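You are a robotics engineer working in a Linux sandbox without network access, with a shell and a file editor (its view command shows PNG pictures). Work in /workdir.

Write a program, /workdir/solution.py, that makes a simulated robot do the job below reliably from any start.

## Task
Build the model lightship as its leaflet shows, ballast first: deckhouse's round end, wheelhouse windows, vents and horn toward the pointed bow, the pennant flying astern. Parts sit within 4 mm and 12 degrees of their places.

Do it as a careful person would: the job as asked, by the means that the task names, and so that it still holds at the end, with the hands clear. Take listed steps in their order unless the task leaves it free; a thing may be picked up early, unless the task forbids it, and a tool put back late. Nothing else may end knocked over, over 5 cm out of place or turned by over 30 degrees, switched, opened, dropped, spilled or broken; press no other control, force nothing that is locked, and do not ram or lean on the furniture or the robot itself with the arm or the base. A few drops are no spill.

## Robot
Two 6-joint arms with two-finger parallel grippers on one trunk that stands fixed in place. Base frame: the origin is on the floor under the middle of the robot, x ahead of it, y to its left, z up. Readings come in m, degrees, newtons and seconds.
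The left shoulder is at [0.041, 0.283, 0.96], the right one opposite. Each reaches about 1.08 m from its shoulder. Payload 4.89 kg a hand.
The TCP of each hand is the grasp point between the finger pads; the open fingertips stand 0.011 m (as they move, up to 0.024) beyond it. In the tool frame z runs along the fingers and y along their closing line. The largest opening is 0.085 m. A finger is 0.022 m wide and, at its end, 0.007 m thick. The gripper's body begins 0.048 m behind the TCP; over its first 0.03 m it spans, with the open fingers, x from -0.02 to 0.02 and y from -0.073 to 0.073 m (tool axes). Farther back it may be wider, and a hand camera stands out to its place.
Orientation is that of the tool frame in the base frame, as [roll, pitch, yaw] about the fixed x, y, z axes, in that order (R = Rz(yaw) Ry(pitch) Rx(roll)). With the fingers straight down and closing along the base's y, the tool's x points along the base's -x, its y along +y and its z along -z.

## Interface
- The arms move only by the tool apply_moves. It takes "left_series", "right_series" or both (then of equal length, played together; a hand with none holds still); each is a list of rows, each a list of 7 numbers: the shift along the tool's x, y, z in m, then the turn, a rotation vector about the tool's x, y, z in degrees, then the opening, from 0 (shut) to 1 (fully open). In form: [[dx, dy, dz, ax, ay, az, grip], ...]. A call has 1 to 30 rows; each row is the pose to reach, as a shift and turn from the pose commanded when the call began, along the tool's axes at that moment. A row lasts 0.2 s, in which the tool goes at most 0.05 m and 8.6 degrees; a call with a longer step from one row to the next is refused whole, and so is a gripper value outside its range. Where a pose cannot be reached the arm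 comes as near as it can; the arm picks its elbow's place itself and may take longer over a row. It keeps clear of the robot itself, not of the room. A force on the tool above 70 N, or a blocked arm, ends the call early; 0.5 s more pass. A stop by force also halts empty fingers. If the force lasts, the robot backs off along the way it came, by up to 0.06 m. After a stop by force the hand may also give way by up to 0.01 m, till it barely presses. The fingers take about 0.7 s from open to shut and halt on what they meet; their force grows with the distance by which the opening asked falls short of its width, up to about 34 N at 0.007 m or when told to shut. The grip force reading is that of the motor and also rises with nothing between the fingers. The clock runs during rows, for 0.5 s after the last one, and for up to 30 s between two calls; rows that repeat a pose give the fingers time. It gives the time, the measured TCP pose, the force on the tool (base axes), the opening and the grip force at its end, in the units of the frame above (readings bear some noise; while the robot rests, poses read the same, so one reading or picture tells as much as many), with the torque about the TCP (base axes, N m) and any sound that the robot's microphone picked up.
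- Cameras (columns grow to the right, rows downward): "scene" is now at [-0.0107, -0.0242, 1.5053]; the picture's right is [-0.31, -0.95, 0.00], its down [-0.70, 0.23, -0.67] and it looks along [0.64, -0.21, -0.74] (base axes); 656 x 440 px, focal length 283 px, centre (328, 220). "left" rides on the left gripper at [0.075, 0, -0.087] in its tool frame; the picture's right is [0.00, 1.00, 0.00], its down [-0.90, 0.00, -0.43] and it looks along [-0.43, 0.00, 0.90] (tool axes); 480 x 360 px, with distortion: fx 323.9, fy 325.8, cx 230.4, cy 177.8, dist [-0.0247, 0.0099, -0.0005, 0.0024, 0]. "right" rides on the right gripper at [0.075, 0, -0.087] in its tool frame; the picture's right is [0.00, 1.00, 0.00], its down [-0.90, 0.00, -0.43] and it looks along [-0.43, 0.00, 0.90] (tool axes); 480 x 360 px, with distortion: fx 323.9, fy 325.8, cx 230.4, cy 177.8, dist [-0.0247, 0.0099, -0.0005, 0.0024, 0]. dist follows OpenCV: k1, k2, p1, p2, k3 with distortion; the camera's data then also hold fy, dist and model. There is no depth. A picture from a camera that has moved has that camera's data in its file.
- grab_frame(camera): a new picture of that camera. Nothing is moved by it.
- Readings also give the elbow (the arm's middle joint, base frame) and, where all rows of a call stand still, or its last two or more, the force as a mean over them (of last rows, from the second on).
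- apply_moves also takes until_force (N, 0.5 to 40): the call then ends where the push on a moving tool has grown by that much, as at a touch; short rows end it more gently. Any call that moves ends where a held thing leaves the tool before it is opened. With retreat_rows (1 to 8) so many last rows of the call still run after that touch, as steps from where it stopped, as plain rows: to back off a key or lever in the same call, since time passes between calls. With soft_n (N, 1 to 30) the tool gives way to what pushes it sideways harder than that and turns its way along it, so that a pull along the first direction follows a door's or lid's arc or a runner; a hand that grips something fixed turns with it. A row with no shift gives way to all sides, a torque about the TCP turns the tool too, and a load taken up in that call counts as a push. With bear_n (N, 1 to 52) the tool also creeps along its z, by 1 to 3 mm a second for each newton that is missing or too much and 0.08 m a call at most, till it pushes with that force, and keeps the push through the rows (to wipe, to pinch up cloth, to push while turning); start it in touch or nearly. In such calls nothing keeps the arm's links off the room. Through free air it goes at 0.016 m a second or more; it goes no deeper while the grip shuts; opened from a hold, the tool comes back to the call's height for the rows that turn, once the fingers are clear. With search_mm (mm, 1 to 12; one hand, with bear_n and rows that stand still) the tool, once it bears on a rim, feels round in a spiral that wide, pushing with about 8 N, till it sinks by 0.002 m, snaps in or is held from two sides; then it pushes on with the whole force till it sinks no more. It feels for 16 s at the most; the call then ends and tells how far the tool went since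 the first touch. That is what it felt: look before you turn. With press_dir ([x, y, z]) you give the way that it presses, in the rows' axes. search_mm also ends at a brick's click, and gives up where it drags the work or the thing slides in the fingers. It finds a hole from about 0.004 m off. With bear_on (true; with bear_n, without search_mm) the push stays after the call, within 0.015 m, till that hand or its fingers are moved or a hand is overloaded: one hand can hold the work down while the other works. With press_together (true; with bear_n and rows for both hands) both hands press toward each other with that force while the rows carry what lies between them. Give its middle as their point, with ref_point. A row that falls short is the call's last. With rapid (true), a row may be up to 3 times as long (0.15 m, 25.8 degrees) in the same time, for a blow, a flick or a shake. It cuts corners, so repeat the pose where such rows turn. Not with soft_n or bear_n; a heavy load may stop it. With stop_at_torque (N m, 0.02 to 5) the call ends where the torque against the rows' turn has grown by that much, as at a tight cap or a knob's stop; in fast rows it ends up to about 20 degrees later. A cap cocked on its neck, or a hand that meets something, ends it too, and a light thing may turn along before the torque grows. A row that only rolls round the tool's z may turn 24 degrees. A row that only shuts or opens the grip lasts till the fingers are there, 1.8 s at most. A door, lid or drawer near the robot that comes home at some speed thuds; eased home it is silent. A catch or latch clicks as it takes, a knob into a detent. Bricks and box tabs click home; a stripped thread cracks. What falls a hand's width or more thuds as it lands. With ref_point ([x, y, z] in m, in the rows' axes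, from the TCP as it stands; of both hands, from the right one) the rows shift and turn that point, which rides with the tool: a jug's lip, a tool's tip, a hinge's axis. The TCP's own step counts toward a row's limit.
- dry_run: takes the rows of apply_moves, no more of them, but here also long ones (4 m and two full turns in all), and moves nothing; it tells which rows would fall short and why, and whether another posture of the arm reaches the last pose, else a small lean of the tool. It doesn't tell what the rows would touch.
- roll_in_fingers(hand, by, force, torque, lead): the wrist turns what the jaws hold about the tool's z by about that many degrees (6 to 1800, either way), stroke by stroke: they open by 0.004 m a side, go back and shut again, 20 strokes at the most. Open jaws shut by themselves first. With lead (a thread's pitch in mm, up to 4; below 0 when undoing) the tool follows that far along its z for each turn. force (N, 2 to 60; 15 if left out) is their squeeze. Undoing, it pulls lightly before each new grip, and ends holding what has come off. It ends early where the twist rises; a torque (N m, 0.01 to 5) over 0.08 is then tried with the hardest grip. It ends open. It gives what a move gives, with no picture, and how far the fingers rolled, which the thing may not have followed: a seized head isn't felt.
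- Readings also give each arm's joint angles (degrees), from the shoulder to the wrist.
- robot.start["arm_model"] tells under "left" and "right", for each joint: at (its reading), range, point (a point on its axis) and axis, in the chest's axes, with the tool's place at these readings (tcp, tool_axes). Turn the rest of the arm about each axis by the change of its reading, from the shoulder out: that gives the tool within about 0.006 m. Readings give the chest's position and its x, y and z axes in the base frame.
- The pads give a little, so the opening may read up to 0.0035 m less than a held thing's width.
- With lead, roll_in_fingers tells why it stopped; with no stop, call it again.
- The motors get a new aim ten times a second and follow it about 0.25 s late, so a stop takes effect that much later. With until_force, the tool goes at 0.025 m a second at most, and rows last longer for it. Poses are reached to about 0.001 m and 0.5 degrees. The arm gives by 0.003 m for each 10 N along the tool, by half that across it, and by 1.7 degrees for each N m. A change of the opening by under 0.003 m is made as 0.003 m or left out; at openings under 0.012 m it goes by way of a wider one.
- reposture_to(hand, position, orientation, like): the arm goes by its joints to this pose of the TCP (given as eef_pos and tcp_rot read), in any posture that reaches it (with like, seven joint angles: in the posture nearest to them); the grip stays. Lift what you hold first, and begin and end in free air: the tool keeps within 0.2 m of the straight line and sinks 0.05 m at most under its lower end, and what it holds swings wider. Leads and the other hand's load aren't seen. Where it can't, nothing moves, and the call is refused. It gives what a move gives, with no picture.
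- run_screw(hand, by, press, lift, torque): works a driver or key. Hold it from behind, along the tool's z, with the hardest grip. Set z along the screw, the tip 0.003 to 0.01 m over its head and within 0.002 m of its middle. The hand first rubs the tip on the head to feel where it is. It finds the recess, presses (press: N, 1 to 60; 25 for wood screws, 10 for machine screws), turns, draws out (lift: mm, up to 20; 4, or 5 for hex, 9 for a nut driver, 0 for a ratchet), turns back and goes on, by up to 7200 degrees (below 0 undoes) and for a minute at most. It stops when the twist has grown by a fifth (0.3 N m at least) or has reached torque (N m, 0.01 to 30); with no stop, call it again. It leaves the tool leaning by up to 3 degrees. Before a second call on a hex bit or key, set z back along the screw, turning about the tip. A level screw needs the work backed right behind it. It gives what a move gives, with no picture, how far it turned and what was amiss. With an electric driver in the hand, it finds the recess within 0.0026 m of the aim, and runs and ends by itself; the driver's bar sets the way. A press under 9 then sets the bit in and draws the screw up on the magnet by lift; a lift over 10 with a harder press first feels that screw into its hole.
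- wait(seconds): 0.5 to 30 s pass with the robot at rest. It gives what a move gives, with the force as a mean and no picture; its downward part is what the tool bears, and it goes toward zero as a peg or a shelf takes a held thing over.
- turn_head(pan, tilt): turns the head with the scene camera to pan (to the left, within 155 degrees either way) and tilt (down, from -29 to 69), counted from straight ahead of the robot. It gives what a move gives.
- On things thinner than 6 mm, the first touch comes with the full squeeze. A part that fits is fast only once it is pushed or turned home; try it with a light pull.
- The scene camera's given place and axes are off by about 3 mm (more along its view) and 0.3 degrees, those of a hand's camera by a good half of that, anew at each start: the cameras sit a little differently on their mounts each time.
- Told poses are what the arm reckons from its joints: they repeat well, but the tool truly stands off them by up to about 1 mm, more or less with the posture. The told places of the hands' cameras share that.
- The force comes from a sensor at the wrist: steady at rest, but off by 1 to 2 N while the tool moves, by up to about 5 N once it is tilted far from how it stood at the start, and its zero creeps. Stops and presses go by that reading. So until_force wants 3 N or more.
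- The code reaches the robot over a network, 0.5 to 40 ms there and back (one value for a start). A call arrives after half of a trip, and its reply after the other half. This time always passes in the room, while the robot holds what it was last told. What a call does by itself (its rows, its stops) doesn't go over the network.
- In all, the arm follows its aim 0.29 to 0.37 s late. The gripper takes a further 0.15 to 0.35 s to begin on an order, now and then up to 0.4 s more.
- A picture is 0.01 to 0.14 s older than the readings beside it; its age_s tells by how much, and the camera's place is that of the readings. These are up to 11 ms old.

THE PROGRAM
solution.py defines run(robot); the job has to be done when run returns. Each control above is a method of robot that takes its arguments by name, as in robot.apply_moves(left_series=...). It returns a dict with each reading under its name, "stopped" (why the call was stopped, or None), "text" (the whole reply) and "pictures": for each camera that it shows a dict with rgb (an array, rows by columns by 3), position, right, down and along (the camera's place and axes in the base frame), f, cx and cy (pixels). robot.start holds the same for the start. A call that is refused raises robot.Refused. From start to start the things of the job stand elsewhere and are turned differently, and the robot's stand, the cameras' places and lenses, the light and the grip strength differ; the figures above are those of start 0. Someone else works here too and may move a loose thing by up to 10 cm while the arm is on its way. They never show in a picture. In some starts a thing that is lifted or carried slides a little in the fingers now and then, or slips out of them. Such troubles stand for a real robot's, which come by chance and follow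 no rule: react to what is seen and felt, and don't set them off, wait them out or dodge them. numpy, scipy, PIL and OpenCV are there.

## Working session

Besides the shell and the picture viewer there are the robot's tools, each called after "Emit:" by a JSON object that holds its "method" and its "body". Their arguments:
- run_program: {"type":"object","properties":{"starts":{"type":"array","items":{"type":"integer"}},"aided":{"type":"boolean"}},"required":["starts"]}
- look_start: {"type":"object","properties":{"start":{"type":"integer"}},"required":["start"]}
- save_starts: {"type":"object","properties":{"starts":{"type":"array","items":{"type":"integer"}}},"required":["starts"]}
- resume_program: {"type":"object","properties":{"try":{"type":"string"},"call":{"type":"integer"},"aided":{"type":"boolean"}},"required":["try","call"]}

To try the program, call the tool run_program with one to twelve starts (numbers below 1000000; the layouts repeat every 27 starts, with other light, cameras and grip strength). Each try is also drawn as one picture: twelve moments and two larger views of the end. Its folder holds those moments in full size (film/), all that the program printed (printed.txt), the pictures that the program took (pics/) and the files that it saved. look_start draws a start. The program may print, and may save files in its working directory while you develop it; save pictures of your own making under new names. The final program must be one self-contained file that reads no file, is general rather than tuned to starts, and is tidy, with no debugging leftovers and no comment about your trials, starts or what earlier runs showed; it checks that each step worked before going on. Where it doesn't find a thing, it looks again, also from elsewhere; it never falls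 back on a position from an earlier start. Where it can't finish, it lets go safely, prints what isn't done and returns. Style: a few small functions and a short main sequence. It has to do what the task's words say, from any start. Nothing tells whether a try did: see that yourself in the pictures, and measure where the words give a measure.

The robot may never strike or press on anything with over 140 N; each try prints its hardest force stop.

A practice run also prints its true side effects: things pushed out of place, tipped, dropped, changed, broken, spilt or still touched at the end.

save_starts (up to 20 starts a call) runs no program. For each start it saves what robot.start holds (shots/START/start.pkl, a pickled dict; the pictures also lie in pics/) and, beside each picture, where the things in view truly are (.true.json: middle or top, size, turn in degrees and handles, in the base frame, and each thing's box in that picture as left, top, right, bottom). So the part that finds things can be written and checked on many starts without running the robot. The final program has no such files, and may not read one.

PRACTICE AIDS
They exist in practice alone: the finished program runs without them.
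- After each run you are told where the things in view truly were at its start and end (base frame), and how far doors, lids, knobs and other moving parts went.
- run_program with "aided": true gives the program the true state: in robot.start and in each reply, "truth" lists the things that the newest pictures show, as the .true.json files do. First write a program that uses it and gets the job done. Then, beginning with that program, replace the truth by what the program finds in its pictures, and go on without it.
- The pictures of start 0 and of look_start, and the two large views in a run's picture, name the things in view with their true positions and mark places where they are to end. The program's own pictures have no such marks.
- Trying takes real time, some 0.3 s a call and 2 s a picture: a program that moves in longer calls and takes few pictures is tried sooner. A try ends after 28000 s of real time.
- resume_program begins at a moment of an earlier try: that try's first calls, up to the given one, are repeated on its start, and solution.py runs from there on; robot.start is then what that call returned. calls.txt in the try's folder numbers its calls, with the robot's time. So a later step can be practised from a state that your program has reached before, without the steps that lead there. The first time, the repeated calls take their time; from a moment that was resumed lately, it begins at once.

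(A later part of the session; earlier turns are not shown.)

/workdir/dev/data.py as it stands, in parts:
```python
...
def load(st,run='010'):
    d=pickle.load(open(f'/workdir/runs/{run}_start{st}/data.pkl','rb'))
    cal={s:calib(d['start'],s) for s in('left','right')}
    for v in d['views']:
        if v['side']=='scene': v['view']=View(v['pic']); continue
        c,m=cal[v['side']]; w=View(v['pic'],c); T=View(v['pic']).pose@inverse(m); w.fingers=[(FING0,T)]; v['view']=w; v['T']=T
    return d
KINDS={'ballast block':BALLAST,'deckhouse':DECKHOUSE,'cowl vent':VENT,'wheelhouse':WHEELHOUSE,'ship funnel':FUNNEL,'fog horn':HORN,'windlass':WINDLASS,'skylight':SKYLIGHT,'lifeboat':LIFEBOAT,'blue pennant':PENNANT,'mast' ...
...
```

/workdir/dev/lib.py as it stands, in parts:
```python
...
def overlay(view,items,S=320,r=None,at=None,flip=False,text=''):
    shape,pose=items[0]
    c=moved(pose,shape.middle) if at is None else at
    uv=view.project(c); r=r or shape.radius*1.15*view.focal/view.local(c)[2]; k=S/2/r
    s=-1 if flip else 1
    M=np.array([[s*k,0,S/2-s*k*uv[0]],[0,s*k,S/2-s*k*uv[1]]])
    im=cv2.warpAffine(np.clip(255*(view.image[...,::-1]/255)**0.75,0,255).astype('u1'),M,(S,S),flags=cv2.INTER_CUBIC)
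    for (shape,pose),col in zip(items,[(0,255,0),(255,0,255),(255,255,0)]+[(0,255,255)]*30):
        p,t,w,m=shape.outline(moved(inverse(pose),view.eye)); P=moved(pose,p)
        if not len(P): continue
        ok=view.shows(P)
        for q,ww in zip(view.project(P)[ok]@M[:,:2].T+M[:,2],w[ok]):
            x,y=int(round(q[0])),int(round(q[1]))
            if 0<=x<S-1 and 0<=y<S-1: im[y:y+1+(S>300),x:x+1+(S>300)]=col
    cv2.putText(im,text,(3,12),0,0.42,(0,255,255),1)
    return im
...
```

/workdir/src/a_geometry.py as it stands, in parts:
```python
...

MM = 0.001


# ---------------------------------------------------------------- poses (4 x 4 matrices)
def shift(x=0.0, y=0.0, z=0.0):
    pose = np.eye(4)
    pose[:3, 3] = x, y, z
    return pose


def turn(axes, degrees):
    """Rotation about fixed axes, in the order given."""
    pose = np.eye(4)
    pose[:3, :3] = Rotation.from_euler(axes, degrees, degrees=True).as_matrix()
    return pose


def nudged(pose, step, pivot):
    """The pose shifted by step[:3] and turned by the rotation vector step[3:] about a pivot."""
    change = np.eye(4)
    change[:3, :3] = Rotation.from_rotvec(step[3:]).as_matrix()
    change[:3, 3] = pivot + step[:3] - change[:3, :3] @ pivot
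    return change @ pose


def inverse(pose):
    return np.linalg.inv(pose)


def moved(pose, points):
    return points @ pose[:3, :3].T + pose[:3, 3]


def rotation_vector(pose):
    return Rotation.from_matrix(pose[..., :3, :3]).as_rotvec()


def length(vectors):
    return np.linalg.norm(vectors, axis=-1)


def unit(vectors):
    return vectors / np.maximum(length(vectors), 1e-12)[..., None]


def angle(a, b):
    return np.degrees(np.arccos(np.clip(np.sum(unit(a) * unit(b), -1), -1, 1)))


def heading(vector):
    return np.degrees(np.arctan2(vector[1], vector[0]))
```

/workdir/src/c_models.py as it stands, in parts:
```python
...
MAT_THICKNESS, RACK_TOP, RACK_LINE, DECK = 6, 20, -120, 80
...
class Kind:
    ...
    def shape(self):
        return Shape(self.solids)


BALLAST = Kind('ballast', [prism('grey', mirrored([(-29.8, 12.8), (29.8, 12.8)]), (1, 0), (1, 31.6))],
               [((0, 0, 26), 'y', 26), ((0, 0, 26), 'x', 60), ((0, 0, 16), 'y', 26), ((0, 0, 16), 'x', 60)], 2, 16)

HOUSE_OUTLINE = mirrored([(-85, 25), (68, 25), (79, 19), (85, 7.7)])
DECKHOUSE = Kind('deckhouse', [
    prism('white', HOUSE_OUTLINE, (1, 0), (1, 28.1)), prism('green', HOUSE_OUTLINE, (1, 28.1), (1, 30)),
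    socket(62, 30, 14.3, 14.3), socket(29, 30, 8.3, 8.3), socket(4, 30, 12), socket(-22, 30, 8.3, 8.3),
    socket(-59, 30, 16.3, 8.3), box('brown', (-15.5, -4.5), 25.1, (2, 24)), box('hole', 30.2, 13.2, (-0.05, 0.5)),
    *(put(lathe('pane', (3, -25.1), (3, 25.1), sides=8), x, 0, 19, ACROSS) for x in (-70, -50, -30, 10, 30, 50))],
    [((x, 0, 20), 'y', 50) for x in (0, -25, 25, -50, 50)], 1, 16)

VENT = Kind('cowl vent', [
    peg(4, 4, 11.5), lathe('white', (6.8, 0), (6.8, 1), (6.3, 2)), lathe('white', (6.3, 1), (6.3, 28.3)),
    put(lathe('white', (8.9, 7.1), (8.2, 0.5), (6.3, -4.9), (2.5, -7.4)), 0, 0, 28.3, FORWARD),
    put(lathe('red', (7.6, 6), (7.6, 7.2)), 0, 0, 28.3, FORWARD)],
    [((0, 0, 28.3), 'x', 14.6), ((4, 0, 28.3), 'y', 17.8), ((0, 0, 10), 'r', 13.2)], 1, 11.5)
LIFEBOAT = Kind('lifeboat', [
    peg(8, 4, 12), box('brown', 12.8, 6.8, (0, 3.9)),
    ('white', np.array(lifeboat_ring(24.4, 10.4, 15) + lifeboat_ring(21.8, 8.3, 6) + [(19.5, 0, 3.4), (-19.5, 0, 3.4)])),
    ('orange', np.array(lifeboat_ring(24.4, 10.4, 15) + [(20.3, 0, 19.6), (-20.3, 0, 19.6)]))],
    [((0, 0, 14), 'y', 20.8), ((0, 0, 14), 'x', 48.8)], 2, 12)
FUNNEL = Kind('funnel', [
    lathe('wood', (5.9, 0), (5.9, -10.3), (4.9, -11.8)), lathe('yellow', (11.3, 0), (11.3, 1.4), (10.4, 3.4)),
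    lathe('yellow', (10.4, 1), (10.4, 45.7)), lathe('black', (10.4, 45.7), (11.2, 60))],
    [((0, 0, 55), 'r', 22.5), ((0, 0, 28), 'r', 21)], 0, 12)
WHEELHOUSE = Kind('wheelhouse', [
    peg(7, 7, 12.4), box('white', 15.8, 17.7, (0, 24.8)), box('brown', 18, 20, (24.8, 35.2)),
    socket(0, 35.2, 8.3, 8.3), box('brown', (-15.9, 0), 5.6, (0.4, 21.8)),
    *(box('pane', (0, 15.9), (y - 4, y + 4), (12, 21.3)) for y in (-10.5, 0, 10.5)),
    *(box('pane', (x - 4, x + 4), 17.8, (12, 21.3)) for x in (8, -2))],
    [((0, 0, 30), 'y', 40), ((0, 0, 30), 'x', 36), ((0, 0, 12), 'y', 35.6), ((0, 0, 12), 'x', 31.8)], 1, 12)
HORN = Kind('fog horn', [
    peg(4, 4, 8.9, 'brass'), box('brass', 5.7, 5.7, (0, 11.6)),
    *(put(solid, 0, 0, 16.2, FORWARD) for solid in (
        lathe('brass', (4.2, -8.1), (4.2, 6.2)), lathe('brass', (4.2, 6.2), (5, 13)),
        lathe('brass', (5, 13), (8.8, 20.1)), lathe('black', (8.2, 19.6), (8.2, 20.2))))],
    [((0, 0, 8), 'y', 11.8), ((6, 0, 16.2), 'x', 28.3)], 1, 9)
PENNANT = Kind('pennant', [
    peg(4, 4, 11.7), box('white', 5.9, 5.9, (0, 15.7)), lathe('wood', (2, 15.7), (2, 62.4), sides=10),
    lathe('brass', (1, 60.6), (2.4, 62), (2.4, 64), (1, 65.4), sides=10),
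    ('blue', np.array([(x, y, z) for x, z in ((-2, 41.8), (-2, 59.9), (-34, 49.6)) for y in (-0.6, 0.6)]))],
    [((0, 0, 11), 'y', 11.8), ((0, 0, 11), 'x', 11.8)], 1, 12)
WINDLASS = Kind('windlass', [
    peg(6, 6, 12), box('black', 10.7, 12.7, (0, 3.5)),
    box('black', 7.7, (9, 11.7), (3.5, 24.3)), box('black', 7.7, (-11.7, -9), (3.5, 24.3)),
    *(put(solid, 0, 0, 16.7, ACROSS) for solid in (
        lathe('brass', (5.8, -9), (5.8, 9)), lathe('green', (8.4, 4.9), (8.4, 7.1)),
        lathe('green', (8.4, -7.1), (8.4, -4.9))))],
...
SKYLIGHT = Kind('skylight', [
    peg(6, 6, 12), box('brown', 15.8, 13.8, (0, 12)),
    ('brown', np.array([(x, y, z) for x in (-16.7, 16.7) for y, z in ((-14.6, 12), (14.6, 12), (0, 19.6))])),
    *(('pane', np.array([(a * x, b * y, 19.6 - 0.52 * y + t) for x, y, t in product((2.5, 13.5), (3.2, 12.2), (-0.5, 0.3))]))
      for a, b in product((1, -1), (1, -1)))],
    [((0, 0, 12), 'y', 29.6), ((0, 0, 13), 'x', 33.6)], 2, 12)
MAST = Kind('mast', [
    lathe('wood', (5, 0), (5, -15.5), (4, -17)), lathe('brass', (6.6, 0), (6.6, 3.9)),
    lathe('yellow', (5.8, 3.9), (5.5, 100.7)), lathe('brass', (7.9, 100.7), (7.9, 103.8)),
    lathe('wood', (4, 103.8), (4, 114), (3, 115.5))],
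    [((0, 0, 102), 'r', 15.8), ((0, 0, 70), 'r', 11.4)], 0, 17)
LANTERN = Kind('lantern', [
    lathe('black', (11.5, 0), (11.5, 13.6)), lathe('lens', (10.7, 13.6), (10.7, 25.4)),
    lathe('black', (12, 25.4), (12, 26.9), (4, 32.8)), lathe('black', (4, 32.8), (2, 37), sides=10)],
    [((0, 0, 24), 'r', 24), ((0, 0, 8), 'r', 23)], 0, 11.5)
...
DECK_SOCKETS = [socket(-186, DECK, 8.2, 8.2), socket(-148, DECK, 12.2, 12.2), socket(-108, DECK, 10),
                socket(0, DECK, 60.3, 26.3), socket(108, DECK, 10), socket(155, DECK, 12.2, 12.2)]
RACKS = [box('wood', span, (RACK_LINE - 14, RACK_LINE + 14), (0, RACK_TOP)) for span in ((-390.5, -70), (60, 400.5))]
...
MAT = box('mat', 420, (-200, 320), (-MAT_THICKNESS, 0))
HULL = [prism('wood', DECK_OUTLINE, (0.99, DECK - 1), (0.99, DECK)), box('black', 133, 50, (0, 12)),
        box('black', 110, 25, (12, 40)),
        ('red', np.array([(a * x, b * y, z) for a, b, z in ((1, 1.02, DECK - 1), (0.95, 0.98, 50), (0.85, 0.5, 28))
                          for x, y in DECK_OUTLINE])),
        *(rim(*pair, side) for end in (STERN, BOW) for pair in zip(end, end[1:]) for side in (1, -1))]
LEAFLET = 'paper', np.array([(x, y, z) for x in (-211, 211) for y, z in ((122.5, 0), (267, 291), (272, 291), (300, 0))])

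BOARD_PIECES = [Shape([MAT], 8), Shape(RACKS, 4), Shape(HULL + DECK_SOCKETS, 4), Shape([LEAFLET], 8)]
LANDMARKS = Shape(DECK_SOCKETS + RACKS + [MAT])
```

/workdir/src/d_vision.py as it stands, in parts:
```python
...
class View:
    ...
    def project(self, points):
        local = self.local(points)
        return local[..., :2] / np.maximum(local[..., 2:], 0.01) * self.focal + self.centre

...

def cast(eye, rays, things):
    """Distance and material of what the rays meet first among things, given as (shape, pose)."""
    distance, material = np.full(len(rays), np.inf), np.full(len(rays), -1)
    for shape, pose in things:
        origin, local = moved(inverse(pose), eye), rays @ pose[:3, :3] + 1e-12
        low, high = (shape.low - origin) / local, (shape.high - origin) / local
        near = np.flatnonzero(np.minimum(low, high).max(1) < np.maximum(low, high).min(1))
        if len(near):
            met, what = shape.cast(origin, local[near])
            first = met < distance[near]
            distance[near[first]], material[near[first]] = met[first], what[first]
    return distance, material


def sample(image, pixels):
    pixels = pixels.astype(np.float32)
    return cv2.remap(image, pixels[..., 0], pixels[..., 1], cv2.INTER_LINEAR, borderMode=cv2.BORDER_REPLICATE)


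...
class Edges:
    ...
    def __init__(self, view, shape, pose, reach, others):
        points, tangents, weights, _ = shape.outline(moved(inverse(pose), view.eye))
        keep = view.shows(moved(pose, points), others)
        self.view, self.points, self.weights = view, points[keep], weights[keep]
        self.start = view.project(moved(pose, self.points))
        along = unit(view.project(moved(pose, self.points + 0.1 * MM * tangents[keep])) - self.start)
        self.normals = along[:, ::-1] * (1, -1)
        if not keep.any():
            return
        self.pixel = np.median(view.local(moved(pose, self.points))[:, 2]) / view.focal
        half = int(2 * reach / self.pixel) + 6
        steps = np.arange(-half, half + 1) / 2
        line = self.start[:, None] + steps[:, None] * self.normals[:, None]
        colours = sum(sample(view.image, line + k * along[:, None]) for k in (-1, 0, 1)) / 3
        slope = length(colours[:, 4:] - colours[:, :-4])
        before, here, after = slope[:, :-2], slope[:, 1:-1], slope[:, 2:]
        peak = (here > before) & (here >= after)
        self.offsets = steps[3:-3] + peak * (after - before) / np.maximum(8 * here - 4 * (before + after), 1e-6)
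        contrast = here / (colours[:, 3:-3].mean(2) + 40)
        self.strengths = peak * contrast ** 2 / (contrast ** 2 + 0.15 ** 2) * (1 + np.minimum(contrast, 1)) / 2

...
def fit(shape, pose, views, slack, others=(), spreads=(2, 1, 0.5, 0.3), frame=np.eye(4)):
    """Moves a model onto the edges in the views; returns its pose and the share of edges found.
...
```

```bash
cd /workdir && export OMP_NUM_THREADS=1 && cat > src/b_shapes.py <<'E'
# ---------------------------------------------------------------- shapes (given in mm)

# Colours relative to the mat's, as logarithms of green, red/green and blue/green:
# their means, their spreads and the correlations between them.
PALETTE = {
    'mat': ((-0.01, 0.00, 0.00), (0.17, 0.020, 0.021), (-0.42, 0.41, -0.34)),
    'wood': ((0.09, 0.23, -0.25), (0.17, 0.038, 0.037), (-0.43, 0.26, -0.60)),
    'white': ((0.34, 0.01, 0.10), (0.19, 0.025, 0.026), (-0.18, 0.52, -0.37)),
    'black': ((-0.81, 0.01, 0.09), (0.35, 0.043, 0.101), (-0.13, 0.19, -0.67)),
    'grey': ((-0.39, -0.02, 0.15), (0.20, 0.024, 0.040), (0.00, 0.61, -0.12)),
    'brass': ((-0.20, 0.24, -0.56), (0.34, 0.082, 0.188), (-0.53, 0.52, -0.86)),
    'yellow': ((0.11, 0.27, -0.67), (0.19, 0.029, 0.112), (-0.44, -0.04, -0.61)),
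    'orange': ((-0.19, 0.59, -0.37), (0.24, 0.096, 0.140), (-0.46, 0.42, -0.91)),
    'red': ((-0.51, 0.71, 0.01), (0.39, 0.292, 0.047), (-0.89, 0.77, -0.75)),
    'brown': ((-0.56, 0.25, -0.06), (0.25, 0.069, 0.086), (-0.66, 0.68, -0.79)),
    'blue': ((-0.24, -0.19, 0.49), (0.17, 0.151, 0.155), (0.34, -0.46, -0.89)),
    'green': ((-0.21, -0.22, 0.02), (0.14, 0.048, 0.034), (0.54, 0.66, 0.72)),
    'pane': ((-0.76, -0.03, 0.14), (0.36, 0.118, 0.103), (0.13, -0.27, -0.77)),
    'hole': ((-1.06, 0.11, -0.15), (0.41, 0.147, 0.162), (-0.58, 0.57, -0.78)),
    'lens': ((0.05, 0.13, -0.41), (0.29, 0.022, 0.085), (-0.22, -0.12, -0.51)),
    'peg': ((-0.16, 0.26, -0.26), (0.33, 0.050, 0.083), (-0.33, 0.30, -0.84)),
    'cloth': ((-0.19, -0.35, 0.48), (0.12, 0.025, 0.021), (-0.10, 0.27, -0.49)),
    'floor': ((-0.43, 0.36, -0.27), (0.18, 0.036, 0.065), (-0.48, -0.03, -0.18)),
}
MATERIALS = (*PALETTE, 'table', 'other')


def box(material, x, y, z):
    """A solid is its material and its corner points. A single number is a half width."""
    spans = [(-s, s) if np.isscalar(s) else s for s in (x, y, z)]
    return material, np.array(list(product(*spans)), float)


def prism(material, outline, *levels):
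    """The outline repeated at (scale, z) levels."""
    return material, np.array([(s * x, s * y, z) for s, z in levels for x, y in outline], float)


def lathe(material, *levels, sides=20):
    """A round solid about z, from (radius, z) levels."""
    around = (np.arange(sides) + 0.5) * 2 * np.pi / sides
    return prism(material, 1.006 * np.column_stack([np.cos(around), np.sin(around)]), *levels)


def put(solid, x=0.0, y=0.0, z=0.0, turned=np.eye(4)):
    return solid[0], moved(shift(x, y, z) @ turned, solid[1])


def peg(x, y, depth, material='peg'):
    outline = list(product((-x, x), (-y, y)))
    return prism(material, outline, (1, 0), (1, 1.5 - depth), (1 - 1 / min(x, y), -depth))


def socket(x, z, long, wide=None, y=0.0):
    """The dark mouth of a square socket, or of a round one if no width is given."""
    if wide is None:
        return put(lathe('hole', (long / 2, -0.5), (long / 2, 0.05)), x, y, z)
    return put(box('hole', long / 2, wide / 2, (-0.5, 0.05)), x, y, z)


class Shape:
    """A union of convex solids, with points along its edges (in m)."""

    def __init__(self, solids, spacing=1.5):
        hulls = [ConvexHull(points * MM) for _, points in solids]
        planes = [h.equations[np.unique(h.equations.round(5), axis=0, return_index=True)[1]] for h in hulls]
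        self.planes = np.vstack(planes).astype(np.float32)
        self.first_plane = np.cumsum([0] + [len(p) for p in planes[:-1]])
        self.materials = np.array([MATERIALS.index(name) for name, _ in solids])
        self.corners = np.vstack([h.points[h.vertices] for h in hulls])
        self.low, self.high = self.corners.min(0), self.corners.max(0)
        self.middle, self.radius = (self.low + self.high) / 2, length(self.high - self.low) / 2
        self.centre_of_mass = np.average([h.points.mean(0) for h in hulls], 0, [h.volume for h in hulls])
        samples = [sample for h in hulls for sample in edge_samples(h, spacing * MM)]
        self.edge, self.tangent, self.sides, self.weight = map(np.array, zip(*samples))
        points = np.vstack([self.corners, self.edge])
        self.skin = points[np.unique(np.floor(points / (2 * spacing * MM)), axis=0, return_index=True)[1]]

    def distance(self, points):
        """A lower bound on each point's distance from the shape; negative inside it."""
        heights = points.astype(np.float32) @ self.planes[:, :3].T + self.planes[:, 3]
        return np.maximum.reduceat(heights, self.first_plane, 1).min(1)

    def cast(self, origin, rays):
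        """Distance and material of what each ray meets first (inf and -1 for nothing)."""
        slope = rays.astype(np.float32) @ self.planes[:, :3].T + np.float32(1e-12)
        reach = -(self.planes[:, :3] @ origin.astype(np.float32) + self.planes[:, 3]) / slope
        enter = np.maximum.reduceat(np.where(slope < 0, reach, -np.inf), self.first_plane, 1)
        leave = np.minimum.reduceat(np.where(slope > 0, reach, np.inf), self.first_plane, 1)
        enter[(enter > leave) | (enter < 0)] = np.inf
        distance = enter.min(1)
        return distance, np.where(distance < np.inf, self.materials[enter.argmin(1)], -1)

    def outline(self, eye):
        """The edges that show from the eye: points, tangents and weights."""
        facing = np.einsum('ijk,ik->ij', self.sides, eye - self.edge) > 0
        sharp = np.sum(self.sides[:, 0] * self.sides[:, 1], 1) < 0.75
        chosen = (facing[:, 0] != facing[:, 1]) | (facing[:, 0] & sharp)
        points, tangents, weights = self.edge[chosen], self.tangent[chosen], self.weight[chosen]
        rays, distance = unit(points - eye), length(points - eye)
        aside = np.cross(rays, tangents)
        (near_a, a), (near_b, b) = (self.cast(eye, unit(points + s * unit(aside) - eye))
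                                    for s in (0.3 * MM, -0.3 * MM))
        near, far = np.minimum(near_a, near_b) - distance, np.maximum(near_a, near_b) - distance
        shows = (far > -MM) & (-6 * MM < near) & (near < 2.5 * MM)
        crease = facing[chosen].all(1) | (far > 3 * MM)
        weights = weights * length(aside) * shows * np.where(a != b, 1, 0.25 * crease)
        keep = weights > 0
        return points[keep], tangents[keep], weights[keep]


def edge_samples(hull, spacing):
    for facet, corner in np.ndindex(hull.neighbors.shape):
        normals = hull.equations[[facet, hull.neighbors[facet, corner]], :3]
        if facet < hull.neighbors[facet, corner] and normals[0] @ normals[1] < 0.9999:
            start, end = hull.points[np.delete(hull.simplices[facet], corner)]
            size = length(end - start) / spacing
            for share in (np.arange(np.ceil(size)) + 0.5) / np.ceil(size):
                yield start + share * (end - start), unit(end - start), normals, size / np.ceil(size)


def cast(eye, rays, things):
    """Distance and material of what the rays meet first among things, given as (shape, pose)."""
    distance, material = np.full(len(rays), np.inf), np.full(len(rays), -1)
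    for shape, pose in things:
        origin, local = (eye - pose[:3, 3]) @ pose[:3, :3], rays @ pose[:3, :3] + 1e-12
        low, high = (shape.low - origin) / local, (shape.high - origin) / local
        near = np.flatnonzero(np.minimum(low, high).max(1) < np.maximum(low, high).min(1))
        if len(near):
            met, what = shape.cast(origin, local[near])
            first = met < distance[near]
            distance[near[first]], material[near[first]] = met[first], what[first]
    return distance, material


E
python3 - <<'E'
s=open('src/d_vision.py').read()
s=s[:s.index('def cast(')]+s[s.index('def sample('):]
s=s.replace("points, tangents, weights, _ = shape.outline","points, tangents, weights = shape.outline")
open('src/d_vision.py','w').write(s)
s=open('dev/lib.py').read().replace('p,t,w,m=shape.outline','p,t,w=shape.outline'); open('dev/lib.py','w').write(s)
s=open('dev/data.py').read().replace("('pad',","('other',"); open('dev/data.py','w').write(s)
s=open('src/c_models.py').read()
s=s.replace("lathe('wood'","lathe('peg'").replace("'paper'","'other'")
s=s.replace('''        return Shape(self.solids)
''','''        return Shape(self.solids)

    @cached_property
    def rests(self):
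        """The turns in which it can lie on a level top, upright first."""
        hull, turns = ConvexHull(self.shape.corners), [np.eye(4)]
        heights = -hull.equations @ np.append(self.shape.centre_of_mass, 1)
        for up, height in sorted(zip(-hull.equations[:, :3], heights), key=lambda rest: rest[1]):
            if (hull.equations @ np.append(self.shape.centre_of_mass - height * up, 1)).max() < 0.3 * MM:
                up = np.array([np.hypot(*up[:2]), 0, up[2]]) if self.symmetry == 0 else up
                twins = [up, up * (-1, -1, 1)][:self.symmetry or 1]
                if min(angle(twin, known[2, :3]) for twin in twins for known in turns) > 22:
                    turns.append(tipped(up))
        return turns
''')
s=s.replace('''BOARD_PIECES = [Shape([MAT], 8), Shape(RACKS, 4), Shape(HULL + DECK_SOCKETS, 4), Shape([LEAFLET], 8)]''',
'''TABLE = box('table', 1000, 1000, (-50, -MAT_THICKNESS))

BOARD_PIECES = [Shape([TABLE], 100), Shape([MAT], 4), Shape(RACKS, 2), Shape(HULL + DECK_SOCKETS, 2), Shape([LEAFLET], 4)]''').replace("(330, 0))])\n\nTABLE","(330, 0))])\nTABLE")
open('src/c_models.py','w').write(s)
s=open('src/a_geometry.py').read()
s=s.replace('''def nudged(''','''def tipped(up):
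    """The least turn that points the given direction up."""
    around = heading(up)
    return turn('zyz', (-around, -angle(up, UP), around))


def nudged(''').replace("MM = 0.001\n","MM = 0.001\nUP = np.array([0.0, 0.0, 1.0])\n")
s=s.replace('''def heading(vector):
    return np.degrees(np.arctan2(vector[1], vector[0]))
''','''def heading(vector):
    return np.degrees(np.arctan2(vector[1], vector[0]))


def grid(*axes):
    return np.stack(np.meshgrid(*axes), -1).reshape(-1, len(axes))
''')
open('src/a_geometry.py','w').write(s)
E
mv src/e_arm.py src/f_arm.py
cat > src/e_search.py <<'E'
# ---------------------------------------------------------------- finding by colour

BACKGROUNDS = {'mat': ['mat'], 'wood': ['wood', 'peg'], 'green': ['green'], 'table': ['wood', 'floor', 'cloth']}


def colour_odds(image, mat_colour):
    """The log likelihood of each material in the palette, at every pixel."""
    tone = np.log((image + 6) / (mat_colour + 6)) @ np.array([[0, 1, 0], [1, -1, -1], [0, 0, 1]])
    odds = []
    for mean, spread, (a, b, c) in PALETTE.values():
        whiten = np.linalg.cholesky(np.linalg.inv(np.outer(spread, spread) * [[1, a, b], [a, 1, c], [b, c, 1]]))
        odds.append(np.log(np.diag(whiten).prod()) - 4.5 * np.log1p(np.sum(((tone - mean) @ whiten) ** 2, -1) / 6))
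    return np.array(odds, np.float32)


class Sight:
    """A view at half size, and how much its colours speak for something more than the bare board."""

    def __init__(self, view, board, mat_colour):
        self.view, image = view, view.image[::2, ::2]
        self.rays = view.rays(grid(np.arange(0, view.size[0], 2), np.arange(0, view.size[1], 2)))
        self.bare = [a.reshape(image.shape[:2]) for a in cast(view.eye, self.rays, board + view.fingers)]
        mat = self.bare[1] == MATERIALS.index('mat')
        self.mat_colour = np.median(image[mat], 0) if mat.mean() > 0.1 else mat_colour
        self.colours = colour_odds(image, self.mat_colour)
        self.layers = {}
        self.expect([])

    def expect(self, things):
        """Takes these things as known, so that their pixels speak for nothing else."""
        depth, seen = (a.copy() for a in self.bare)
        for shape, pose in things:
            key = shape, pose.tobytes()
            if key not in self.layers:
                met, what = cast(self.view.eye, self.rays, [(shape, pose)])
                self.layers[key] = np.flatnonzero(what >= 0), met[what >= 0], what[what >= 0]
            at, met, what = self.layers[key]
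            first = met < depth.flat[at]
            depth.flat[at[first]], seen.flat[at[first]] = met[first], what[first]
        background, plain = np.full(seen.shape, -np.inf, np.float32), np.zeros(seen.shape, bool)
        for name, looks in BACKGROUNDS.items():
            here = seen == MATERIALS.index(name)
            odds = self.colours[[MATERIALS.index(look) for look in looks]].max(0)
            background, plain = np.where(grown(here), np.maximum(background, odds), background), plain | here
        background = np.where(grown(~plain), self.colours.max(0), background)
        self.odds = np.pad(np.clip(self.colours - background, -3, 3), ((0, 0), (1, 1), (1, 1)))
        self.depth = np.pad(depth, 1)

    def cells(self, pixels):
        at = np.clip(np.rint(pixels / 2).astype(int) + 1, 0, np.array(self.depth.shape[::-1]) - 1)
        return at[..., 1], at[..., 0]

    def promise(self, shape, points):
        """How much the shape's colours gather around each point, and whether the point is in sight."""
        pixels = 0.5 * shape.radius * self.view.focal / 2 / np.median(length(points - self.view.eye))
        gathered = cv2.GaussianBlur(np.maximum(self.odds[np.unique(shape.materials)].max(0), 0), (0, 0), pixels)
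        at = self.cells(self.view.project(points))
        return gathered[at], self.depth[at] > length(points - self.view.eye)

    def weigh(self, shape, pose, shifts):
        """For each shift of the shape: the evidence for it, the area that shows, and its whole area (mm2)."""
        view, centre = self.view, moved(pose, shape.middle)
        spacing = max(2 * MM, shape.radius / 25)
        steps = np.arange(-shape.radius, shape.radius, spacing) * view.focal / max(view.local(centre)[2], 0.05)
        pixels = view.project(centre) + 1.1 * grid(steps, steps)
        distance, material = cast(view.eye, view.rays(pixels), [(shape, pose)])
        hit, area = material >= 0, (1.1 * spacing / MM) ** 2
        rows, columns = self.cells(pixels[hit] + (view.project(centre + shifts) - view.project(centre))[:, None])
        farther = length(centre + shifts - view.eye) - length(centre - view.eye)
        shows = self.depth[rows, columns] > distance[hit] + farther[:, None] - 4 * MM
        evidence = (self.odds[material[hit], rows, columns] * shows).sum(1)
        return area * np.array([evidence, shows.sum(1), np.full(len(shifts), hit.sum() + 1e-6)])


def grown(mask):
    return cv2.dilate(mask.astype(np.uint8), np.ones((3, 3))) > 0


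def weigh(sights, shape, pose, shifts=np.zeros((1, 3))):
    """For each shift: the evidence for the shape in an average view, and that for each mm2 of it."""
    evidence, shown, whole = np.array([s.weigh(shape, pose, shifts) for s in sights]).transpose(1, 0, 2)
    return evidence.sum(0) / ((shown / whole).sum(0) + 0.3), evidence.sum(0) / (shown.sum(0) + 0.1 * whole.mean(0))


@dataclass
class Match:
    """A fitted pose, with how well the colours (-3 to 3) and the edges (0 to 1) agree."""
    pose: np.ndarray
    evidence: float
    colours: float
    edges: float

    @property
    def rank(self):
        return self.evidence * self.edges ** 2


def match(shape, pose, sights, others, slack, spreads=(2, 1, 0.5, 0.3)):
    pose, edges = fit(shape, pose, [s.view for s in sights], slack, others, spreads)
    evidence, colours = weigh(sights, shape, pose)
    return Match(pose, evidence[0], colours[0], edges)


def likely_spots(shape, sights, ground):
    """The places on the ground where the shape's colours gather most, best first."""
    gathered, shown = np.array([s.promise(shape, ground + 0.5 * shape.radius * UP) for s in sights]).transpose(1, 0, 2)
    promise = (gathered * shown).sum(0) / (shown.sum(0) + 0.3)
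    while promise.max() > 0.1:
        spot = ground[promise.argmax()]
        promise[length(ground - spot) < max(shape.radius, 25 * MM)] = 0
        yield spot


def standing(shape, turned, spot):
    """The pose in which the turned shape stands on the spot."""
    middle, lowest = moved(turned, shape.middle), moved(turned, shape.corners)[:, 2].min()
    return shift(*(spot - (middle[0], middle[1], lowest))) @ turned


def guesses(kind, spot, sights, rests):
    """The poses around a spot that the colours back best."""
    shape, found = kind.shape, []
    steps = np.linspace(-1, 1, 15) * max(20 * MM, 0.45 * shape.radius)
    shifts = grid(steps, steps, [0])
    for rest in rests:
        span = 360 if rest[2, 2] < 0.99 else 360 / kind.symmetry if kind.symmetry else 1
        for yaw in np.arange(0, span, 10 if shape.radius > 0.05 else 18):
            pose = standing(shape, turn('z', yaw) @ rest, spot)
            evidence, _ = weigh(sights, shape, pose, shifts)
            found.append((evidence.max(), shift(*shifts[evidence.argmax()]) @ pose))
    found.sort(key=lambda guess: -guess[0])
    return [pose for evidence, pose in found[:8] if evidence > max(0, 0.6 * found[0][0])]


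def best_sights(sights, shape, centre, count=3):
    """The sights that show most of a thing at that place."""
    around = centre + 0.5 * shape.radius * grid((-1, 0, 1), (-1, 0, 1), (0, 1))
    shares = [np.mean(s.depth[s.cells(s.view.project(around))] > length(around - s.view.eye)) for s in sights]
    order = np.argsort([-share / length(centre - s.view.eye) for share, s in zip(shares, sights)])
    return [sights[i] for i in order[:count] if shares[i] > 0.3]


E
cat > /tmp/a.py <<'E'
import sys,time; sys.path.insert(0,'dev')
from data import *
from itertools import islice
for k in KINDS.values(): print(k.name,len(k.shape.skin),[tuple(r[2,:3].round(2).tolist()) for r in k.rests])
Hs,GT=pickle.load(open('dev/gt.pkl','rb'))
order=[DECKHOUSE,FUNNEL,WHEELHOUSE,LIFEBOAT,SKYLIGHT,VENT,VENT,LANTERN,LANTERN,WINDLASS,HORN,PENNANT,BALLAST]
for s in map(int,sys.argv[1:]):
    d=load(s); H=Hs[s]; board=[(b,H) for b in BOARD_PIECES]; t=time.time()
    sights=[Sight(v['view'],board,np.array([100,100,80.])) for v in d['views'] if v['tag']=='survey']; print('sights',time.time()-t)
    g=moved(H,grid(np.arange(-500,501,5),np.arange(-250,230,5),[0])*MM); eye=H[:3,3]+10*UP; dist,_=cast(eye,unit(g-eye),board); ground=eye+unit(g-eye)*dist[:,None]
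    known=[(MAST.shape,p) for n,p in GT[s] if n=='mast']
    for k in order:
        t=time.time()
        for x in sights: x.expect(known)
        res=[]
        for spot in islice(likely_spots(k.shape,sights,ground),3):
            ss=best_sights(sights,k.shape,spot+0.015*UP)
            if not ss: continue
            ms=[match(k.shape,p,ss,board[2:]+known,(4,4,3,8,8,12)) for p in guesses(k,spot,ss,k.rests)]
            if ms: res.append((max(ms,key=lambda m:m.rank),len(ss)))
        b=max(res,key=lambda m:m[0].rank)[0]; known.append((k.shape,b.pose))
        def err(m):
            p=min([p for n,p in GT[s] if KINDS[n] is k],key=lambda p:length(p[:3,3]-m.pose[:3,3]))
            a=angle(p[:3,2],m.pose[:3,2]) if k.symmetry==0 else min(np.degrees(length(rotation_vector(inverse(p)@m.pose@turn('z',y)))) for y in(0,180)[:k.symmetry])
            return f'{length(moved(p,k.shape.middle)-moved(m.pose,k.shape.middle))*1000:.1f}mm {a:.0f}d'
        print(s,f'{k.name:10s} {time.time()-t:.1f}s',err(b),' | '.join(f'n{n} r{m.rank:.0f} c{m.colours:.1f} e{m.edges:.2f} {err(m)}' for m,n in res),flush=True)
E
python3 /tmp/a.py 0 4 > /tmp/o1 2>&1 & python3 /tmp/a.py 5 6 | tail -n +13 > /tmp/o2; wait; cat /tmp/o1 /tmp/o2
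```

```text
ballast 148 [(0.0, 0.0, 1.0), (0.0, -1.0, 0.0), (-0.0, -0.0, -1.0), (-1.0, -0.0, 0.0)]
deckhouse 1583 [(0.0, 0.0, 1.0), (0.0, 0.0, -1.0), (0.0, 1.0, 0.0), (0.0, -1.0, 0.0), (-1.0, -0.0, 0.0), (1.0, 0.0, 0.0)]
cowl vent 317 [(0.0, 0.0, 1.0), (1.0, -0.0, 0.02), (0.84, 0.55, 0.03), (0.84, -0.55, 0.03), (0.33, 0.94, 0.03), (0.33, -0.94, 0.03), (-1.0, 0.0, 0.02)]
wheelhouse 545 [(0.0, 0.0, 1.0), (-1.0, 0.0, 0.09), (1.0, 0.0, 0.09), (-0.0, -0.0, -1.0), (0.0, 1.0, 0.09), (0.0, -1.0, 0.09), (0.0, 0.73, 0.69), (0.0, -0.73, 0.69)]
funnel 496 [(0.0, 0.0, 1.0), (1.0, 0.0, -0.0), (0.0, 0.0, -1.0)]
fog horn 185 [(0.0, 0.0, 1.0), (0.12, 0.99, 0.0), (0.12, -0.99, 0.0), (0.16, -0.31, -0.94), (0.16, 0.31, -0.94), (-0.69, 0.0, 0.72), (-0.62, 0.46, 0.64), (-0.62, -0.46, 0.64), (0.98, 0.0, 0.2), (-1.0, 0.0, -0.0)]
windlass 329 [(0.0, 0.0, 1.0), (0.99, 0.0, -0.14), (0.0, -1.0, -0.05), (0.0, -0.84, 0.54), (0.0, 0.0, -1.0)]
skylight 227 [(0.0, 0.0, 1.0), (0.0, -0.46, -0.89), (0.0, 1.0, 0.07), (0.0, 0.81, 0.59), (0.74, 0.0, 0.67), (1.0, 0.0, 0.07)]
lifeboat 333 [(0.0, 0.0, 1.0), (0.0, 0.97, 0.24), (0.0, -0.4, -0.91), (-0.77, -0.0, 0.64)]
pennant 179 [(0.0, 0.0, 1.0), (0.0, 1.0, 0.0), (0.0, -1.0, 0.0), (-1.0, 0.0, 0.0), (0.89, 0.0, 0.45), (0.43, 0.0, -0.9), (-0.0, 0.0, -1.0)]
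mast 596 [(0.0, 0.0, 1.0), (1.0, 0.0, 0.01), (0.0, 0.0, -1.0)]
lantern 292 [(0.0, 0.0, 1.0), (1.0, 0.0, 0.02), (0.71, 0.0, -0.7), (0.0, 0.0, -1.0)]
sights 1.5498621463775635
0 deckhouse  10.8s 1.1mm 0d n2 r18132 c2.7 e0.85 1.1mm 0d | n2 r3556 c1.5 e0.51 25.6mm 178d
0 funnel     1.3s 191.1mm 90d n3 r234 c1.1 e0.39 650.7mm 83d | n3 r535 c1.5 e0.50 191.1mm 90d
0 wheelhouse 8.4s 0.3mm 0d n3 r3535 c2.6 e0.85 0.3mm 0d | n3 r236 c0.8 e0.39 384.1mm 174d | n3 r-17 c-0.1 e0.39 238.9mm 175d
0 lifeboat   2.0s 0.8mm 5d n3 r339 c1.6 e0.47 141.7mm 155d | n3 r1434 c2.8 e0.72 0.8mm 5d | n1 r212 c1.8 e0.38 317.2mm 122d
0 skylight   2.9s 0.9mm 1d n3 r1377 c2.8 e0.67 0.9mm 1d | n1 r293 c2.4 e0.38 250.1mm 93d | n1 r252 c2.3 e0.35 259.1mm 91d
0 cowl vent  2.1s 480.1mm 99d n1 r147 c2.5 e0.34 480.1mm 99d | n2 r66 c1.0 e0.33 312.3mm 108d | n1 r144 c2.3 e0.34 485.4mm 176d
0 cowl vent  2.9s 0.5mm 0d n2 r66 c1.0 e0.33 312.3mm 108d | n3 r646 c2.8 e0.84 1.2mm 2d | n3 r743 c2.7 e0.83 0.5mm 0d
0 lantern    1.7s 0.4mm 0d n2 r670 c2.7 e0.59 650.1mm 178d | n3 r1250 c2.5 e0.82 0.4mm 0d | n2 r659 c2.7 e0.59 650.2mm 178d
0 lantern    1.6s 650.1mm 178d n2 r670 c2.7 e0.59 650.1mm 178d | n2 r659 c2.7 e0.59 650.2mm 178d | n3 r263 c1.3 e0.55 614.0mm 7d
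0 windlass   2.0s 0.5mm 0d n3 r497 c1.2 e0.76 0.5mm 0d | n2 r373 c2.1 e0.55 615.3mm 166d | n1 r69 c1.1 e0.33 678.3mm 47d
0 fog horn   2.0s 626.1mm 153d n2 r284 c1.8 e0.58 626.1mm 153d | n1 r50 c0.7 e0.39 676.3mm 107d | n1 r99 c1.2 e0.43 694.7mm 52d
0 pennant    3.7s 0.3mm 0d n2 r43 c1.0 e0.32 317.8mm 177d | n3 r40 c0.6 e0.49 239.8mm 132d | n3 r681 c2.6 e0.76 0.3mm 0d
0 ballast    1.7s 7.8mm 3d n1 r1059 c1.7 e0.57 7.8mm 3d | n1 r859 c1.5 e0.54 3.4mm 175d
sights 1.56062912940979
4 deckhouse  17.2s 0.5mm 0d n3 r17173 c2.5 e0.84 0.5mm 0d | n3 r4595 c1.6 e0.54 30.9mm 180d
4 funnel     2.1s 188.5mm 86d n2 r31 c0.5 e0.27 772.0mm 9d | n3 r56 c0.4 e0.40 654.5mm 177d | n1 r365 c1.7 e0.44 188.5mm 86d
4 wheelhouse 7.8s 766.0mm 166d n2 r236 c1.6 e0.28 766.0mm 166d
4 lifeboat   3.1s 1.9mm 6d n3 r274 c1.8 e0.45 201.5mm 165d | n3 r1418 c2.8 e0.80 1.9mm 6d | n3 r46 c0.5 e0.35 462.0mm 147d
4 skylight   4.7s 0.6mm 0d n3 r1197 c2.7 e0.69 0.6mm 0d | n3 r150 c1.3 e0.38 657.5mm 36d | n3 r279 c1.0 e0.52 80.1mm 119d
4 cowl vent  3.2s 1.2mm 2d n3 r46 c0.5 e0.47 127.4mm 100d | n2 r1230 c2.8 e0.86 1.2mm 2d
4 cowl vent  3.6s 268.8mm 77d n3 r46 c0.5 e0.47 127.4mm 100d | n3 r158 c1.3 e0.58 268.8mm 77d
4 lantern    2.7s 688.5mm 173d n3 r694 c2.8 e0.62 688.5mm 173d | n3 r340 c1.7 e0.50 536.4mm 134d | n3 r276 c1.3 e0.53 400.2mm 87d
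4 lantern    2.7s 0.2mm 0d n3 r340 c1.7 e0.50 536.4mm 134d | n3 r276 c1.3 e0.53 400.2mm 87d | n3 r659 c1.7 e0.77 0.2mm 0d
4 windlass   3.2s 0.3mm 1d n3 r815 c2.0 e0.80 0.3mm 1d | n3 r283 c1.6 e0.46 156.2mm 95d | n2 r317 c1.7 e0.54 523.3mm 172d
4 fog horn   3.2s 1.0mm 1d n3 r945 c2.9 e0.77 1.0mm 1d | n2 r360 c2.2 e0.65 633.6mm 130d | n1 r200 c2.2 e0.42 317.2mm 38d
4 pennant    2.2s 580.6mm 152d n2 r21 c0.5 e0.31 397.8mm 177d | n2 r48 c1.1 e0.37 580.6mm 152d | n1 r22 c0.5 e0.44 419.0mm 159d
Traceback (most recent call last):
  File "/tmp/a.py", line 21, in <module>
    b=max(res,key=lambda m:m[0].rank)[0]; known.append((k.shape,b.pose))
      ~~~^^^^^^^^^^^^^^^^^^^^^^^^^^^^
ValueError: max() iterable argument is empty
sights 1.48496675491333
5 deckhouse  20.1s 0.7mm 0d n3 r17027 c2.7 e0.81 0.7mm 0d | n3 r3218 c1.5 e0.48 15.4mm 2d
5 funnel     1.7s 170.5mm 89d n2 r311 c1.4 e0.40 170.5mm 89d | n3 r6 c0.0 e0.41 495.9mm 98d
5 wheelhouse 7.4s 624.1mm 131d n3 r91 c0.5 e0.31 587.2mm 146d | n2 r93 c0.3 e0.43 796.1mm 73d | n1 r146 c0.9 e0.29 624.1mm 131d
5 lifeboat   2.7s 1.1mm 2d n3 r1530 c2.8 e0.73 1.1mm 2d | n2 r73 c0.5 e0.44 211.8mm 132d | n3 r70 c0.7 e0.39 499.5mm 115d
5 skylight   2.9s 0.9mm 1d n2 r1144 c2.7 e0.64 0.9mm 1d | n3 r135 c1.2 e0.36 671.1mm 103d | n3 r62 c0.3 e0.49 642.8mm 110d
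5 cowl vent  2.7s 1.0mm 8d n3 r40 c0.5 e0.42 318.3mm 79d | n3 r474 c2.6 e0.73 1.0mm 8d
5 cowl vent  3.2s 213.5mm 107d n3 r40 c0.5 e0.42 318.3mm 79d | n3 r88 c1.0 e0.51 213.5mm 107d
5 lantern    3.0s 568.1mm 178d n3 r563 c2.8 e0.54 568.1mm 178d | n3 r438 c2.1 e0.58 537.0mm 18d | n3 r172 c1.3 e0.42 558.9mm 126d
5 lantern    2.6s 1.4mm 0d n3 r438 c2.1 e0.58 537.0mm 18d | n3 r172 c1.3 e0.42 558.9mm 126d | n1 r1163 c2.7 e0.84 1.4mm 0d
5 windlass   3.9s 0.9mm 2d n3 r720 c1.9 e0.74 0.9mm 2d | n3 r218 c1.5 e0.44 166.8mm 89d | n3 r60 c0.4 e0.44 327.2mm 108d
5 fog horn   5.3s 0.4mm 2d n3 r776 c2.9 e0.72 0.4mm 2d | n3 r184 c1.4 e0.58 382.9mm 151d | n3 r774 c2.9 e0.72 0.4mm 2d
5 pennant    3.0s 302.0mm 157d n2 r22 c0.7 e0.26 190.8mm 178d | n3 r92 c1.3 e0.41 302.0mm 157d | n1 r9 c0.3 e0.27 199.8mm 177d
5 ballast    3.6s 4.7mm 80d n2 r840 c1.1 e0.63 4.7mm 80d
sights 1.5799767971038818
6 deckhouse  12.9s 0.4mm 0d n2 r17995 c2.6 e0.86 0.4mm 0d | n2 r2779 c1.1 e0.52 34.8mm 180d
6 funnel     1.7s 121.9mm 174d n3 r240 c1.9 e0.39 121.9mm 174d | n3 r38 c0.3 e0.36 312.5mm 1d
6 wheelhouse 6.6s 638.2mm 178d n3 r157 c1.4 e0.24 638.2mm 178d
6 lifeboat   1.9s 3.2mm 4d n3 r1246 c2.7 e0.77 3.2mm 4d | n3 r324 c1.8 e0.45 143.4mm 137d | n2 r61 c0.6 e0.40 400.6mm 157d
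6 skylight   2.9s 1.8mm 2d n3 r933 c2.7 e0.62 1.8mm 2d | n3 r269 c1.2 e0.50 371.5mm 78d | n3 r-45 c-0.2 e0.44 76.7mm 86d
6 cowl vent  2.4s 282.9mm 92d n2 r54 c0.7 e0.47 114.9mm 64d | n3 r175 c1.0 e0.56 282.9mm 92d
6 cowl vent  1.8s 114.9mm 64d n2 r54 c0.7 e0.47 114.9mm 64d
6 lantern    1.7s 0.9mm 0d n3 r510 c2.0 e0.64 401.2mm 171d | n3 r221 c1.6 e0.42 574.2mm 122d | n2 r1256 c2.7 e0.85 0.9mm 0d
6 lantern    1.8s 401.2mm 171d n3 r510 c2.0 e0.64 401.2mm 171d | n3 r221 c1.6 e0.42 574.2mm 122d | n3 r70 c0.8 e0.34 112.3mm 131d
6 windlass   2.0s 175.2mm 83d n3 r197 c1.2 e0.46 175.2mm 83d | n2 r8 c0.2 e0.26 598.1mm 107d | n3 r103 c1.1 e0.36 378.8mm 89d
6 fog horn   3.6s 547.4mm 161d n3 r55 c1.2 e0.31 547.4mm 161d | n3 r29 c0.3 e0.42 540.4mm 153d | n3 r45 c0.5 e0.44 565.4mm 168d
6 pennant    2.3s 1.4mm 1d n2 r20 c0.3 e0.36 269.4mm 159d | n2 r611 c2.7 e0.79 1.4mm 1d | n3 r39 c1.0 e0.29 748.8mm 166dTraceback (most recent call last):
  File "/tmp/a.py", line 21, in <module>
    b=max(res,key=lambda m:m[0].rank)[0]; known.append((k.shape,b.pose))
      ~~~^^^^^^^^^^^^^^^^^^^^^^^^^^^^
ValueError: max() iterable argument is empty
```

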